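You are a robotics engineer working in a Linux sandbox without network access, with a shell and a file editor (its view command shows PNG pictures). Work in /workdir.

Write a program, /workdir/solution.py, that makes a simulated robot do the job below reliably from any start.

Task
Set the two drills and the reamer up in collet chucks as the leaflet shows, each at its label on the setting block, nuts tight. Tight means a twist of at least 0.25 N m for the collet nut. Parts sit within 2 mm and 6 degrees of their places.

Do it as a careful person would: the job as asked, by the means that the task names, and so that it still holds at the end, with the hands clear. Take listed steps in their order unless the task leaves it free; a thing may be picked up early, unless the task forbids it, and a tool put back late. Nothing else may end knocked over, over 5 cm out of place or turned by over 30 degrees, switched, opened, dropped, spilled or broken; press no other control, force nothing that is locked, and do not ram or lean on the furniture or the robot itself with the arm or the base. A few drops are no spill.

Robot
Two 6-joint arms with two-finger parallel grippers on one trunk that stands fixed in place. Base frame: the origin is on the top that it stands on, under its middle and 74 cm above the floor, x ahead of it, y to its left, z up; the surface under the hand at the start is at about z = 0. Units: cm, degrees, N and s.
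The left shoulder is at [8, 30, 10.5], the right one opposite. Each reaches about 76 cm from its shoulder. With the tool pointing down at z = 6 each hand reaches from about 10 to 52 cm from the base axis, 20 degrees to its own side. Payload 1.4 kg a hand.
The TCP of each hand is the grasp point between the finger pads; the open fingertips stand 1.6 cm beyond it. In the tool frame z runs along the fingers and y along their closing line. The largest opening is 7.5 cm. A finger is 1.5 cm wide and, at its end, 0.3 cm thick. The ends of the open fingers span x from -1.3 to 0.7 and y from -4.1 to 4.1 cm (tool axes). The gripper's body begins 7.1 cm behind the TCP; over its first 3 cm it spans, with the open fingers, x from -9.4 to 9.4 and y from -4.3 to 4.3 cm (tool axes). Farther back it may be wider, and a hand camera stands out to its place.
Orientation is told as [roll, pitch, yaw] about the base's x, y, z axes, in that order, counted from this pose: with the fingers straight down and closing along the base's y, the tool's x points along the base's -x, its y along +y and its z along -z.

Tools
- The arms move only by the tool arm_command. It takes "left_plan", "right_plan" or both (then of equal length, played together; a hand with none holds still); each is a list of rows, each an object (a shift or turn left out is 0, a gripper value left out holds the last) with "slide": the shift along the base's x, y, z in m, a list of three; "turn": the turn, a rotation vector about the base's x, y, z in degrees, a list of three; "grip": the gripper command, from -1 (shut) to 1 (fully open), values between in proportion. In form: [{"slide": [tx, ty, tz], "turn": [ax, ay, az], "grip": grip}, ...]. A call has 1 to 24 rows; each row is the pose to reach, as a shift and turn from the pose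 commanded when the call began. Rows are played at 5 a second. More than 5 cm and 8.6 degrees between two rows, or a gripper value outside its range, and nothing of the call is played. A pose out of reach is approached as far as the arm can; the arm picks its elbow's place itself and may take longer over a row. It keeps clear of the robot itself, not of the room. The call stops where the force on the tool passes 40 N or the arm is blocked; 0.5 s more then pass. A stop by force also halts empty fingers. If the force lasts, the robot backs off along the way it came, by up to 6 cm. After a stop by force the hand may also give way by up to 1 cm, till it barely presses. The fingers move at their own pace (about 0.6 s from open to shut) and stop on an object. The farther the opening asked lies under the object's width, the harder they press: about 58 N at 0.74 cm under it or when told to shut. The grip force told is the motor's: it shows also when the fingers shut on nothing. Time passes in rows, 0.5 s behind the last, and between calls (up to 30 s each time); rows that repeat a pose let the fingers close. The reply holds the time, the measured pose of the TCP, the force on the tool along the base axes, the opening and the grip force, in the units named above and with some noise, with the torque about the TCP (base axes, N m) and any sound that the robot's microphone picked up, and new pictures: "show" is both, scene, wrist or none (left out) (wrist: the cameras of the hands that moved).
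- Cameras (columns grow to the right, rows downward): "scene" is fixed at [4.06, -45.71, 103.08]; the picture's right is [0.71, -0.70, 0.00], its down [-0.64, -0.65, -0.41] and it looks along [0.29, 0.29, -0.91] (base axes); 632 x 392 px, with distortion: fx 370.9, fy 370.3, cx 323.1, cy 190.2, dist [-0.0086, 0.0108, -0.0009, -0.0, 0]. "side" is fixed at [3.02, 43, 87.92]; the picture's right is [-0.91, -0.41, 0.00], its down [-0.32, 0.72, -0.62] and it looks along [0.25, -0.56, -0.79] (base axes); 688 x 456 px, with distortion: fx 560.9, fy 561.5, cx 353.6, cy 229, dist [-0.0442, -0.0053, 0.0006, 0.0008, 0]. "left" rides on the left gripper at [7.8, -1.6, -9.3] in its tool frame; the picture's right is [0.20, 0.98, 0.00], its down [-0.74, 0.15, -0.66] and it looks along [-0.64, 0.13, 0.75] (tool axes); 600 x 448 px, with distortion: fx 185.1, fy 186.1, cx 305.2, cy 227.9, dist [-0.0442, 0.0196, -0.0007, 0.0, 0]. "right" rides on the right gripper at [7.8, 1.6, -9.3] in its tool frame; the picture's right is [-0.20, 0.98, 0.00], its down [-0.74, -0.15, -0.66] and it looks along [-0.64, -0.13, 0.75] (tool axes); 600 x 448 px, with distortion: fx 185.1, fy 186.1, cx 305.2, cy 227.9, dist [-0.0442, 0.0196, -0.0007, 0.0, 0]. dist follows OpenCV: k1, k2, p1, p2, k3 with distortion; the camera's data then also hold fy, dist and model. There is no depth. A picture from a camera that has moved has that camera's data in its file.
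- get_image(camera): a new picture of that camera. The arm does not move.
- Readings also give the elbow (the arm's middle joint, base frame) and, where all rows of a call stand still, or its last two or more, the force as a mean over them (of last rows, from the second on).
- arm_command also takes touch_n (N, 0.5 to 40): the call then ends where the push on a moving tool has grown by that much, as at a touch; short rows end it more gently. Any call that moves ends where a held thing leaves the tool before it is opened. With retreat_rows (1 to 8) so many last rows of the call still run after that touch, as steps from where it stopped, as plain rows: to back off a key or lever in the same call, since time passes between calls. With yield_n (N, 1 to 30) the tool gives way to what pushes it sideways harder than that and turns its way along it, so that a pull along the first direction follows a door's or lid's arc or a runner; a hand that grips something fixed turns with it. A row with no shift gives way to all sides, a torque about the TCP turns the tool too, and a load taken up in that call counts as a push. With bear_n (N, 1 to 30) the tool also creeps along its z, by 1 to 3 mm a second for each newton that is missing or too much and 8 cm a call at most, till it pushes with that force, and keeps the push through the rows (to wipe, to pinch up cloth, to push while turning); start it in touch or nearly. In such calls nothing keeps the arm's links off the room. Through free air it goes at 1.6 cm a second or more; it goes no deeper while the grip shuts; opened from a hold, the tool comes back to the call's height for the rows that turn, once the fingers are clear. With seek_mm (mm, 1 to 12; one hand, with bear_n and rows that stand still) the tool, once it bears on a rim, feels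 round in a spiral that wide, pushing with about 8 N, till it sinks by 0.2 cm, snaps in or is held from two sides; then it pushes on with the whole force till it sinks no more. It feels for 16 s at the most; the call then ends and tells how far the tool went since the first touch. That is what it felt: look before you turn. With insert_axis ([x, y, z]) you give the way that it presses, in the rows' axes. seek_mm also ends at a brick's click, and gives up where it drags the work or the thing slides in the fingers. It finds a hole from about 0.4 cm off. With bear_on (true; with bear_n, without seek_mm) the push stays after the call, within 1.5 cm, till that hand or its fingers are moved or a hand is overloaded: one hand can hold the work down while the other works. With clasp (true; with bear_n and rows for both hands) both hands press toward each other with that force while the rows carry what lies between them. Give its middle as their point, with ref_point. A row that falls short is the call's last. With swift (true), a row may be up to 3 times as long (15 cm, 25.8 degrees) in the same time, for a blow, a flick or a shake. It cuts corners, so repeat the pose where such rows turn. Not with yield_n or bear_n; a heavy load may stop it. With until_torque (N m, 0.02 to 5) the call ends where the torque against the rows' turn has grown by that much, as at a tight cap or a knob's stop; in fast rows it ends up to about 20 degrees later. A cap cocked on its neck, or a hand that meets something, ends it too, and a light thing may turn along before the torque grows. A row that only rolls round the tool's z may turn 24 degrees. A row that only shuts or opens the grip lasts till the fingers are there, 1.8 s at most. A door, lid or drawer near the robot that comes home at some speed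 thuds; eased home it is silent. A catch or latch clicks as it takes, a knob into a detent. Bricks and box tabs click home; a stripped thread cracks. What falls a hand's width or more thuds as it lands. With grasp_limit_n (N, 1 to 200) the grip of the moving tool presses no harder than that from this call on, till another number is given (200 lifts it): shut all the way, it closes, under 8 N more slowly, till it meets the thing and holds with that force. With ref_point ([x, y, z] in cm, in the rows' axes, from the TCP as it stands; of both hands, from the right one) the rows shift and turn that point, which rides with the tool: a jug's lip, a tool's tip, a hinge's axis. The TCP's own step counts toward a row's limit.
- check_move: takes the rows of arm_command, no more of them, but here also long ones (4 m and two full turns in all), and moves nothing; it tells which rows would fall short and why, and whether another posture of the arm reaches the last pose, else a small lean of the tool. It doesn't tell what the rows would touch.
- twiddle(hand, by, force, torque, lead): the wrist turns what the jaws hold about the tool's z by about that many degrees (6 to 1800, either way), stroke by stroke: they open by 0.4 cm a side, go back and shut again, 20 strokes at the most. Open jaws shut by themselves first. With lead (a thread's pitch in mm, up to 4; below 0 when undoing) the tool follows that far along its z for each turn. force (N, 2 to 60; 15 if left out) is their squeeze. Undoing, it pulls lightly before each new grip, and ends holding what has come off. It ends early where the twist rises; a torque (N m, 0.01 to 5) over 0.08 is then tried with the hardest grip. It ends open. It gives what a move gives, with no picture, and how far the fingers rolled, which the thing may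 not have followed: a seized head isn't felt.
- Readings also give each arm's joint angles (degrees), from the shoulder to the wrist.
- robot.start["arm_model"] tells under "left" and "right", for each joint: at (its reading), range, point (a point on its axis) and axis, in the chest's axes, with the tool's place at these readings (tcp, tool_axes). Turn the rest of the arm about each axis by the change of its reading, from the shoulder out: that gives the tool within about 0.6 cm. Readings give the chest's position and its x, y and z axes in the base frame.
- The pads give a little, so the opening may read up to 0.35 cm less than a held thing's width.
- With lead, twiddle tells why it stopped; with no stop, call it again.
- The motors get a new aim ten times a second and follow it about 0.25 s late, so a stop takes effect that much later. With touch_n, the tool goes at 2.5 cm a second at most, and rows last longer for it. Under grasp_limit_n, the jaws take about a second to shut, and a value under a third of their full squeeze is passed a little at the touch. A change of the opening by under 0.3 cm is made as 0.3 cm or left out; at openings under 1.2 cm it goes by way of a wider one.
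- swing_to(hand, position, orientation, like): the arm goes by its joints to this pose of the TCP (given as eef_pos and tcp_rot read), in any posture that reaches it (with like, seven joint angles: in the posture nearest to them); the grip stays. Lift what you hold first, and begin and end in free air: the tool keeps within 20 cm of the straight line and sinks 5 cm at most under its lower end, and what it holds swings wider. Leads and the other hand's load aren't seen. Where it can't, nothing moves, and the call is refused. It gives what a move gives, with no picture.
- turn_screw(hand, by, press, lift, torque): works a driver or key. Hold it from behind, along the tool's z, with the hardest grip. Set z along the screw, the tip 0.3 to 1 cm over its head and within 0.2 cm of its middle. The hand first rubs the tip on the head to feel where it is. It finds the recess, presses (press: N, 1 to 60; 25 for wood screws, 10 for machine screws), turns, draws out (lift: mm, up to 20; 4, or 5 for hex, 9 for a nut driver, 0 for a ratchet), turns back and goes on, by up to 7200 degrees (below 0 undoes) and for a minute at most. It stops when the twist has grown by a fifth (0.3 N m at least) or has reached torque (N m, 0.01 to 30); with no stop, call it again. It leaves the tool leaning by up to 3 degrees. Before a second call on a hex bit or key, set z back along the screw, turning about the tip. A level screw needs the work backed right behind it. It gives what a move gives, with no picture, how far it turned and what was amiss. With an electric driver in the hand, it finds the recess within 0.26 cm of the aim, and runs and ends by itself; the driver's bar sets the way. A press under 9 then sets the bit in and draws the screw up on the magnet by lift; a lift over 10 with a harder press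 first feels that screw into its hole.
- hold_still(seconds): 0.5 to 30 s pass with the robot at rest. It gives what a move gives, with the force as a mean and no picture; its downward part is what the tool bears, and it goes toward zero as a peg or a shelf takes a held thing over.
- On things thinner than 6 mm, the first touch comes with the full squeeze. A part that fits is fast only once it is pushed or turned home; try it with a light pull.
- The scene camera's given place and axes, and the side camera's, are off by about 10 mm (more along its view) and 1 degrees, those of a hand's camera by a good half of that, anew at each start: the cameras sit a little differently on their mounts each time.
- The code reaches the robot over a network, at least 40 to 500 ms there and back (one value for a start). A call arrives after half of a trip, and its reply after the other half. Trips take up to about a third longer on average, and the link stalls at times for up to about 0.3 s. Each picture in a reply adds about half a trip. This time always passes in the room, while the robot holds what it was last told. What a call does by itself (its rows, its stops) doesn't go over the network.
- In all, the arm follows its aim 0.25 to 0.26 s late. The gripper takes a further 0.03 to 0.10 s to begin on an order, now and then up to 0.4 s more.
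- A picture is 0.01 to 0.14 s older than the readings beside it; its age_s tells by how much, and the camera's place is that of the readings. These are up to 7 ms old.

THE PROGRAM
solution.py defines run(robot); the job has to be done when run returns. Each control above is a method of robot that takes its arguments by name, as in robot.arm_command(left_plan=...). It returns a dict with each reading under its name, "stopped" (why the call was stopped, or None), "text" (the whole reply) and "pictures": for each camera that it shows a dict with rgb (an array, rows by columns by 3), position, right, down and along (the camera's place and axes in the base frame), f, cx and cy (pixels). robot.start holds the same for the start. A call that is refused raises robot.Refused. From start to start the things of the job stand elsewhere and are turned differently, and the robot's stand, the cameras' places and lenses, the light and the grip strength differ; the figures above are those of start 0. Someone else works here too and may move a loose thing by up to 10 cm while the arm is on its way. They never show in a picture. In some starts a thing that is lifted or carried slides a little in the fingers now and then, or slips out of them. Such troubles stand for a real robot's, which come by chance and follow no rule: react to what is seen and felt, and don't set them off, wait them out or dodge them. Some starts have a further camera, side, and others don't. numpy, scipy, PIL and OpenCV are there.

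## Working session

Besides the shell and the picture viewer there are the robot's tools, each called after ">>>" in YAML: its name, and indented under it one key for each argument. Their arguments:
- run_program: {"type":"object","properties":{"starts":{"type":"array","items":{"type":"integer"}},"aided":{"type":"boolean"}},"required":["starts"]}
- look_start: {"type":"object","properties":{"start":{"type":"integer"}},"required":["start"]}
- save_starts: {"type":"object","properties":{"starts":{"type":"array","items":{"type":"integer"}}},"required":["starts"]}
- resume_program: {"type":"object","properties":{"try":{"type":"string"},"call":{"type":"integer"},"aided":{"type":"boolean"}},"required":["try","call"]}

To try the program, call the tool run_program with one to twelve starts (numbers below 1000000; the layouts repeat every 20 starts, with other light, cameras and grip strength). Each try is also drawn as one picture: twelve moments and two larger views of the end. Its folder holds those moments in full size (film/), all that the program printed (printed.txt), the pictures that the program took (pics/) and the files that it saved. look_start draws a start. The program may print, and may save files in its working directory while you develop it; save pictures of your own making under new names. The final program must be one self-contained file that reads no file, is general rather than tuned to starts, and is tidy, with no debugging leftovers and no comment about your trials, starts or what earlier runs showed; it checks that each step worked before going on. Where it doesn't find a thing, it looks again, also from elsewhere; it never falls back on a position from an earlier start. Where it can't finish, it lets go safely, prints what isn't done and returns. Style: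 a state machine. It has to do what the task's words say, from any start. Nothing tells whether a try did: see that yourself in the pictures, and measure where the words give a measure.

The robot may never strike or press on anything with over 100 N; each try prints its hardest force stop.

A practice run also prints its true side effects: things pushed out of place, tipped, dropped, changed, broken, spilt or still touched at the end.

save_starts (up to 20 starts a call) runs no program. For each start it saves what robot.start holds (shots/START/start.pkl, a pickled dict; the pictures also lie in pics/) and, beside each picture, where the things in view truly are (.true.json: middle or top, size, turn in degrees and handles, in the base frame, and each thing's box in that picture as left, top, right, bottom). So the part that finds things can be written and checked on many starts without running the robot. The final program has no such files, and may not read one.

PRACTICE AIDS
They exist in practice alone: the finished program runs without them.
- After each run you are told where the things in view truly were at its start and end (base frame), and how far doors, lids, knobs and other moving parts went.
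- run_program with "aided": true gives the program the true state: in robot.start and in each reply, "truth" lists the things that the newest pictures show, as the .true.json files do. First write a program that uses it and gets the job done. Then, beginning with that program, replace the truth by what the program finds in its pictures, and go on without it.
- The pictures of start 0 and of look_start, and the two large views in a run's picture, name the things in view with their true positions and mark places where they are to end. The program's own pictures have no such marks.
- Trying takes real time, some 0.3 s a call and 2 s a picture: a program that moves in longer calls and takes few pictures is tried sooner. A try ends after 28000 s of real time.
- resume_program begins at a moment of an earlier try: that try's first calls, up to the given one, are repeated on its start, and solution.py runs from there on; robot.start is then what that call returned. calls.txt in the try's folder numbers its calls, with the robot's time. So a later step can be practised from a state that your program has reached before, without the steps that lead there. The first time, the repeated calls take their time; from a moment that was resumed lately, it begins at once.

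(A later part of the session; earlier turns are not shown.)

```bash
        """Take a picture of a point for the search. Gives the place it was taken from."""
        vantage = self.planner.vantage(point, distance, eyes)
        if not vantage:
            return point + Z
        arm, tool = vantage
        self.planner.shunned.append(tool)
        self.make_way(arm)
        travel(arm, tool, 7.5, show='wrist')
        self.scout.add(self.cell.picture(arm.name))
        return arm.camera.pose.p

    def search(self):
        scout, chart = self.scout, self.chart
        scout.review()
        scout.find_fixtures()
        self.lead = scout.find_parts() if chart.block else None
        if self.lead and len(scout.refuted) < MOST_LOOKS:
            return State.INSPECT
        if not chart.missing or scout.looks >= MOST_LOOKS:
            return State.CHOOSE if chart.block else State.FINISH
        self.peer_at(scout.next_spot(), 16)
        return State.SEARCH

    def inspect(self):
        part, place = self.lead
        self.peer_at(place, 9, [self.peer_at(place, 9)])
        self.scout.examine(part, place)
        return State.SEARCH

    # ------------------------------------------------------------ moving a part

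    def choose(self):
        chart = self.chart
        self.move, self.setbacks_in_hand = None, 0
        if any(part.kind is NUT_KIND and part.station is not None and not part.tight for part in chart.parts):
            return State.TIGHTEN
        level = min(len(chart.stack(station)) for station in range(3))
        if level == len(STEPS):
            return State.FINISH
        kinds = [kind for kind in dict.fromkeys(STEPS[level]) if chart.seats(kind)]
        for kind in sorted(kinds, key=lambda kind: chart.seats(kind)[0].pose().p[1]):
            self.move = self.planner.transfer(kind)
            if self.move:
                return State.APPROACH
        self.scout = Scout(chart)
        self.setbacks += 3
        raise Setback(f'no {kinds[0].name} is within reach')

    def see_part(self):
        move = self.move
        if not self.chart.recognise(self.chart.look(move.arm), move.part):
            self.lose(move.part, 'is not where it was')

    def approach(self):
        move = self.move
        self.make_way(move.arm)
        goal = backed(move.taking(), STAND_OFF)
        travel(move.arm, goal, move.hold.opening + 0.3, show='wrist')
        self.see_part()
        distance, degrees = goal.gap(backed(move.taking(), STAND_OFF))
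        return State.GRASP if distance < 1 and degrees < 8 else State.CHOOSE

    def grasp(self):
        move = self.move
        arm, part, hold = move.arm, move.part, move.hold
        arm.glide(backed(move.taking(), 2.5), opening=hold.opening, show='wrist')
        self.see_part()
        for _ in range(3):
            arm.glide(move.taking(), 0.6, touch_n=10)
            if arm.pose.gap(move.taking())[0] < 0.25:
                break
        if arm.pose.gap(move.taking())[0] > 0.45:
            raise Setback(f'the hand does not get to the {part.name}')
        lift = self.planner.lift_for(part.kind, part.pose)
        arm.grip(0)
        if not hold.fits(arm.width):
            self.lose(part, 'is not between the fingers')
        held = arm.pose.inverse @ part.pose
        held = held.shifted(-Y * (held @ (Z * hold.height))[1])
        part.put(held, doubt(part.shape, held.R, 0.1, 1, 2, Z * hold.height), arm.linkage)
        arm.held, part.hold = part, hold
        arm.glide(arm.pose.shifted(Z * lift), 1.5, show='wrist')
        self.see_load()
        return State.CARRY

    def slide(self, size=1.0):
        """How the part may have moved in the fingers."""
        part = self.move.part
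        return doubt(part.shape, part.placement.R, (0.3 * size, 0.03, 0.5 * size), (0.5, 6 * size, 0.5), 3,
                     Z * part.hold.height)

    def see_load(self, hidden=False):
        """Measure the seat, and how the part lies in the fingers; it may be hidden once it is in."""
        move, part = self.move, self.move.part
        view = self.chart.look(move.arm)
        for below in self.chart.stack(move.seat.station):
            if norm(below.centre - move.arm.pose.p) < 20:
                self.cell.measure(view, below, 0.45)
        if hidden:
            self.cell.measure(view, part, 0.45)
        elif not any(self.cell.track(view, part, self.slide(size), least, part.spins)
                     for size, least in ((1, 0.5), (3, 0.45), (1, 0.3))):
            raise Setback(f'the {part.name} cannot be made out between the fingers')

    def carry(self):
        move = self.move
        move.spin = self.planner.spin(move)
        if move.spin is None:
            raise Setback(f'the {move.part.name} cannot be set down as it is held')
        travel(move.arm, move.placing(move.seat.entry + 1.5), show='wrist')
        if move.seat.carrier:
            self.see_load()
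        return State.INSERT

    def lowest(self):
        """How far above its seat the part has to be let go, for the fingers to stay clear."""
        move = self.move
        room = Room(move.arm)
        return next((lift for lift in np.arange(0, move.seat.entry, 0.1) if move.seat.carrier is None
                     or room.hand_gap(move.placing(lift), move.arm.width + 0.2) > 0.25), move.seat.entry)

    def line_up(self, nudge):
        """Hover just above the seat until the pictures show the part in line with it."""
        move = self.move
        for lift in (0.8, 0.4, 0.3, 0.3):
            move.arm.glide(move.placing(move.seat.entry + lift).shifted(nudge), 0.6, show='wrist')
            self.see_load()
            if lift < 0.5 and move.misfit()[0] < 0.1 + norm(nudge):
                break

    def lower(self, nudge):
        """Lower the part until it is down or something stops it; whether it is down."""
        move = self.move
        entry, lowest = move.seat.entry, self.lowest()
        lifts = [*np.arange(entry + 0.1, entry - 0.6, -0.2), *np.arange(entry - 0.9, lowest, -0.45)]
        lifts = [lift for lift in lifts if lift > lowest] + [lowest if lowest else -0.3] * 2
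        for _ in range(3):
            before = move.misfit()[1]
            goals = [move.placing(lift).shifted(nudge) for lift in lifts if lift < before]
            move.arm.play(move.arm.postures(goals or [move.arm.pose]), touch_n=7, show='wrist')
            self.see_load(hidden=True)
            if move.misfit()[1] < lowest + 0.35:
                return True
            if before - move.misfit()[1] < 0.25:
                break
        return False

    def feel_rim(self):
        """A tool stopped by the collet's face tells the height of its foot, which one camera cannot."""
        move, kalman = self.move, self.cell.kalman
        x, y, _ = move.part.pose.p
        kalman.loosen(move.part.slot, self.slide())
        kalman.observe(vec(0, 0, 1, y, -x, 0) @ (move.part.jacobian() - move.seat.carrier.jacobian()),
                       move.seat.entry - 0.05 - move.misfit()[1], 0.06)
        self.see_load(hidden=True)

    def insert(self):
        move = self.move
        if not move.seat.carrier:
            move.arm.glide(move.placing(-0.4), 0.4, touch_n=6)
            return State.RELEASE
        for attempt in range(6):
            nudge = about(Z, attempt * 137) @ X * 0.08 * np.sqrt(max(attempt - 1, 0))
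            self.line_up(nudge)
            if self.lower(nudge):
                return State.RELEASE
            if move.part.shape in TOOLS:
                if move.misfit()[1] < move.seat.entry - 2:
                    return State.RELEASE
                self.feel_rim()
            if move.part.shape is CHUCK:
                move.spin += (-1) ** attempt * 2 * attempt
        raise Setback(f'the {move.part.name} does not go in')

    def release(self):
        move = self.move
        arm, part, seat = move.arm, move.part, move.seat
        arm.held = None
        if seat.carrier:
            self.chart.settle(part, seat)
        else:
            self.chart.admit(part, seat.pose(move.spin))
        arm.grip(move.hold.opening)
        arm.glide(backed(arm.pose, 3.5), 1.5, show='wrist')
        if not seat.carrier:
            self.see_part()
            return State.CHOOSE
        leeway = doubt(part.shape, part.placement.R, (0.15, 0.15, 0.5), 3)
        fit = self.cell.track(self.chart.look(arm), part, leeway, 0.35)
        _, above, lean = move.misfit()
        if not fit or above > (1.2 if part.shape in TOOLS else 0.5) or lean > 6:
            self.lose(part, 'does not sit in its place')
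        self.chart.settle(part, seat)
        self.setbacks, self.planner.shunned = 0, []
        return State.CHOOSE

    # ------------------------------------------------------------ tightening

    def tighten(self):
        nut = next(part for part in self.chart.parts if part.kind is NUT_KIND and part.station is not None
                   and not part.tight)
        chuck, plan = nut.carrier, self.planner.stroke(nut)
        if not plan:
            raise Setback('neither arm can turn the nut')
        arm, pitch, first, last = plan

        def tool(azimuth):
            return Pose(chuck.pose @ (Z * nut.placement.p[2])) @ NUT_HOLD.grasp(azimuth, pitch)

        def heading():
            return (first + last) / 2 + wrap(bearing(-arm.pose.R[:, 0]) - (first + last) / 2)

        def swing(end):
            count = int(abs(end - heading()) / 7.8) + 1
            return arm.postures(map(tool, [*np.linspace(heading(), end, count + 1)[1:], end]))

        def turn(end, opening, rests, **options):
            start = heading()
            reply = arm.play([arm.linkage.q] * rests + swing(end), opening, 0.3, **options)
            nut.placement = nut.placement.shifted(-Z * (start - heading()) / 360 * THREAD_PITCH)
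            if not NUT_HOLD.fits(arm.width):
                raise Setback('the fingers did not close on the nut')
            return start - heading(), reply['stopped']

        self.make_way(arm)
        middle = (first + last) / 2
        travel(arm, backed(tool(middle), 3.5), STROKE_OPENING + 0.6, show='wrist')
        self.cell.measure(self.chart.look(arm), chuck, 0.4)
        arm.glide(tool(middle), 1.0, opening=STROKE_OPENING)
        turned = 0
        while turned < MOST_TURN:
            arm.play([arm.linkage.q] + swing(first), STROKE_OPENING, 0.3)
            degrees, stopped = turn(last, NUT_HOLD.width - 0.35, 2, until_torque=0.3)
            turned += degrees
            while stopped and heading() > last - 3:
                turned += turn(heading() - 3, 0, 2)[0]
                nut.tight = arm.torque[2] > TIGHT_TORQUE
                if nut.tight:
                    arm.grip(STROKE_OPENING + 0.6)
                    arm.glide(backed(arm.pose, 3.5), 1.5, show='wrist')
                    return State.CHOOSE
        raise Setback('the nut does not come tight')

    # ------------------------------------------------------------ when something goes wrong

    def recover(self):
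        move = self.move
        if self.setbacks > MOST_SETBACKS + 4:
            return State.FINISH
        if move and move.arm.held and move.hold.fits(move.arm.width):
            return self.recover_in_hand()
        if move:
            self.move = None
            if move.arm.held:
                self.scout = Scout(self.chart, move.part.centre)
                self.chart.forget(move.part)
                move.arm.held = None
            elif move.part in self.chart.loose:
                self.planner.shunned.append(move.taking())
        for arm in self.cell.arms:
            if Room(arm, alone=True).gap(arm.linkage.q, arm.width) < 1:
                arm.grip(min(arm.width + 1.5, 7.5))
                arm.glide(backed(arm.pose, 3), 1.5)
        if self.setbacks > MOST_SETBACKS:
            return State.FINISH
        if not self.chart.missing:
            return State.CHOOSE
        self.robot.hold_still(seconds=2)
        if move:
            self.scout.add(self.cell.picture(move.arm.name))
        return State.SEARCH

    def recover_in_hand(self):
        """Try another way to the seat; failing that, put the part down to take it anew."""
        move = self.move
        self.setbacks_in_hand += 1
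        if move.spin is not None:
            self.planner.shunned.append(move.placing(0))
        if Room(move.arm, alone=True).gap(move.arm.linkage.q, move.arm.width) < 0.5:
            move.arm.glide(move.arm.pose.shifted(Z * np.clip(move.seat.entry + 1 - move.misfit()[1], 1, 9)), 1.0)
        if self.setbacks_in_hand > 1 or self.setbacks > MOST_SETBACKS:
            self.move = self.planner.aside(move) or move
        return State.CARRY

    def finish(self):
        for station, colour in enumerate(('red', 'blue', 'yellow')):
            stack = self.chart.stack(station)
            undone = [f'no {step[station].name} is set in' for step in STEPS[len(stack):]]
            if undone or not stack[-1].tight:
                print(f'Not done at the {colour} label:', ', '.join(undone) or 'the nut is not tight')
        for arm in self.cell.arms:
            park(arm)


def run(robot):
    Job(robot).run()
E
python3 - <<'E'
import sys; sys.path.insert(0,'/workdir/dev')
from sub import *
sub('/workdir/dev/p2.py',("""        key={'block':'block','chuck stand':'chuck_stand','drill stand':'tool_stand','leaflet':'leaflet'}.get(name)
        if key: setattr(ch,key,cell.add(key,SHAPES.get(name,BLOCK),Pose(p,R),np.zeros(6)))""","""        if name in ('block','chuck stand','drill stand','leaflet'): ch.fixed[SHAPES.get(name,BLOCK)]=cell.add(name,SHAPES.get(name,BLOCK),Pose(p,R),np.zeros(6))"""),
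("p=job.planner.stroke(job.nut);","job.nut=[q for q in job.chart.parts if q.kind is NUT_KIND and q.station is not None and not q.tight][0]; p=job.planner.stroke(job.nut);"),
("'%s%s %s%.0f(%.0f,%.0f)'%(m.part.name[:2],","'%s%s %s%.0f(%.0f,%.0f)'%(m.part.name[:2]+('F' if m.hold.width==4.6 else ''),"))
E
(python3 dev/p2.py 0 2 4 6 8 10 12 14 16 18 > /tmp/a.txt 2>&1 &  python3 dev/p2.py 1 3 5 7 9 11 13 15 17 19 > /tmp/b.txt 2>&1; wait); cat /tmp/a.txt /tmp/b.txt | sed 's/([0-9]*,[0-9]*)//g'
```

```text
0 55s ch2 l53 chR r105 ch1 r53 FAIL no chuck is within reach
2 4s ch2 r15 ch1 r25 ch0 r25 me2 r25 sm1 r25 la0 r25 re2 r45 tw1 r35 sp0 r60 nu2 r25 T(r8,100) nu1 r25 T(r15,120) nu0 r25 T(r15,150)
4 4s ch2 r25 ch1 r25 ch0 l25 me2 r15 sm1 r15 la0 r15 re2 r15 tw1 r15 sp0 r25 nu2 r25 T(r0,130) nu1 r25 T(r15,130) nu0 r25 T(r0,150)
6 4s ch2 r25 ch1 r15 ch0 r35 me2 r15 sm1 r15 la0 r15 re2 r15 tw1 r25 sp0 r15 nu2 r25 T(r0,150) nu1 r25 T(r15,130) nu0 r25 T(r0,150)
8 5s ch2 r15 ch1 r35 ch0 l35 me2 r15 sm1 r15 la0 r15 re2 r15 tw1 r15 sp0 r15 nu2 r25 T(r0,130) nu1 r15 T(r15,130) nu0 r35 T(r0,150)
10 5s ch2 r15 ch1 l35 ch0 l25 me2 r15 sm1 r15 la0 r15 re2 r15 tw1 r25 sp0 r15 nu2 r25 T(r0,130) nu1 r25 T(r15,130) nu0 r35 T(r0,150)
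12 5s ch2 r15 ch1 l35 ch0 l25 me2 r15 sm1 r15 la0 r15 re2 r25 tw1 r15 sp0 r25 nu2 r25 T(r0,130) nu1 r25 T(r15,130) nu0 r35 T(r0,150)
14 5s ch2 r25 ch1 l25 ch0 l15 me2 r15 sm1 r15 la0 r15 re2 r15 tw1 r25 sp0 r25 nu2 r25 T(r15,150) nu1 l25 T(r15,120) nu0 l35 T(l15,150)
16 5s ch2 l35 ch1 l25 ch0 l15 me2 r15 sm1 r15 la0 r15 re2 r15 tw1 r25 sp0 r25 nu2 r25 T(r8,150) nu1 r25 T(r15,120) nu0 l25 T(l15,150)
18 5s ch2 r25 ch1 l35 ch0 l25 me2 r-15 sm1 r15 la0 r15 re2 r25 tw1 r15 sp0 r25 nu2 r25 T(r0,130) nu1 r15 T(r15,130) nu0 l35 T(r0,150)
1 4s ch2 r25 ch1 l35 ch0 l25 me2 r15 sm1 r15 la0 r15 re2 r15 tw1 r15 sp0 r25 nu2 r25 T(r0,130) nu1 r25 T(r15,130) nu0 r25 T(r0,150)
3 5s ch2 r15 ch1 r35 ch0 l-60 me2 r8 sm1 r15 la0 r15 re2 r25 tw1 r15 sp0 r25 nu2 r25 T(r0,150) nu1 r15 T(r15,130) nu0 r25 T(r0,150)
5 7s ch2 r15 ch1 l45 chFR r-50 ch0 r15 me2 r8 sm1 r15 la0 r15 re2 r25 tw1 r15 sp0 r15 nu2 r25 T(r0,140) nu1 r25 T(r15,120) nu0 r25 T(r0,150)
7 5s ch2 r15 ch1 r45 ch0 l-50 me2 r15 sm1 r15 la0 r15 re2 r15 tw1 r15 sp0 r25 nu2 r25 T(r0,150) nu1 r25 T(r15,130) nu0 r25 T(r0,150)
9 6s ch2 r15 ch1 r25 ch0 l25 me2 r15 sm1 r15 la0 r15 re2 r25 tw1 r15 sp0 r15 nu2 r25 T(r0,140) nu1 r15 T(r15,120) nu0 l35 T(r0,150)
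11 5s ch2 r15 ch1 r15 ch0 l25 me2 r15 sm1 r15 la0 r15 re2 r15 tw1 r15 sp0 r25 nu2 r25 T(r0,130) nu1 r25 T(r15,130) nu0 r25 T(r0,150)
13 24s ch2 r15 ch1 r15 chFR l105 ch0 r53 me2 r15 sm1 r15 la0 r15 re2 r15 tw1 r25 sp0 r15 nu2 r25 T(r0,130) nu1 r35 T(r15,130) nu0 r35 T(r0,150)
15 15s ch2 r15 ch1 l35 chFR l105 ch0 l53 me2 r15 sm1 r15 la0 r15 re2 r15 tw1 r15 sp0 r25 nu2 r25 T(r0,130) nu1 r25 T(r15,130) nu0 r25 T(r0,150)
17 5s ch2 r15 ch1 l35 ch0 l25 me2 r15 sm1 r15 la0 r-50 re2 r25 tw1 r15 sp0 r15 nu2 r25 T(r0,130) nu1 r25 T(r15,120) nu0 l25 T(r0,150)
19 5s ch2 r15 ch1 r25 ch0 l25 me2 r15 sm1 r15 la0 r15 re2 r15 tw1 r15 sp0 r25 nu2 r15 T(r0,130) nu1 r25 T(r15,130) nu0 r25 T(r0,150)
```

```bash
cd /workdir && ls src dev && wc -l src/* dev/*
```

```text
dev:
a1.py
a2.py
a3.py
a4.py
ba.py
build.sh
c1.py
c2.py
e1.py
e10.py
e11.py
e2.py
e3.py
e4.py
e5.py
e6.py
e7.py
e8.py
e9.py
f1.py
f2.py
f3.py
f4.py
g1.pkl
g1.py
harness.py
job.py
kin.py
lib.py
mos.py
p0.py
p1.py
p2.py
p3.py
p4.py
rec.py
replay.py
sub.py
t1.py
t2.pkl
t2.py
t3.pkl
t3.py
t4.py
t5.py
t6.pkl
t6.py
t7.py
v1.py
v2.py
v3.py
v4.py
v5.py
v6.py
vis0.py
worlds.pkl
x.py

src:
10_geometry.py
20_shapes.py
30_vision.py
40_belief.py
45_search.py
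50_cell.py
60_paths.py
70_chart.py
75_scout.py
80_plans.py
90_job.py
   231 src/10_geometry.py
   328 src/20_shapes.py
   197 src/30_vision.py
   142 src/40_belief.py
   140 src/45_search.py
   202 src/50_cell.py
   111 src/60_paths.py
   136 src/70_chart.py
   140 src/75_scout.py
   222 src/80_plans.py
   357 src/90_job.py
    25 dev/a1.py
    19 dev/a2.py
    36 dev/a3.py
    27 dev/a4.py
   150 dev/ba.py
     5 dev/build.sh
    14 dev/c1.py
    15 dev/c2.py
    13 dev/e1.py
    67 dev/e10.py
    20 dev/e11.py
    26 dev/e2.py
     7 dev/e3.py
    45 dev/e4.py
     6 dev/e5.py
    39 dev/e6.py
    46 dev/e7.py
    52 dev/e8.py
    42 dev/e9.py
    29 dev/f1.py
    35 dev/f2.py
    38 dev/f3.py
    32 dev/f4.py
     5 dev/g1.pkl
    64 dev/g1.py
    49 dev/harness.py
    32 dev/job.py
    48 dev/kin.py
    45 dev/lib.py
    32 dev/mos.py
    25 dev/p0.py
    13 dev/p1.py
    28 dev/p2.py
    12 dev/p3.py
    14 dev/p4.py
    67 dev/rec.py
    28 dev/replay.py
    11 dev/sub.py
    20 dev/t1.py
    69 dev/t2.pkl
    17 dev/t2.py
   116 dev/t3.pkl
    37 dev/t3.py
    21 dev/t4.py
    10 dev/t5.py
  2006 dev/t6.pkl
    47 dev/t6.py
    21 dev/t7.py
     8 dev/v1.py
    24 dev/v2.py
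    17 dev/v3.py
    43 dev/v4.py
     5 dev/v5.py
    10 dev/v6.py
    25 dev/vis0.py
   737 dev/worlds.pkl
    35 dev/x.py
  6735 total
```

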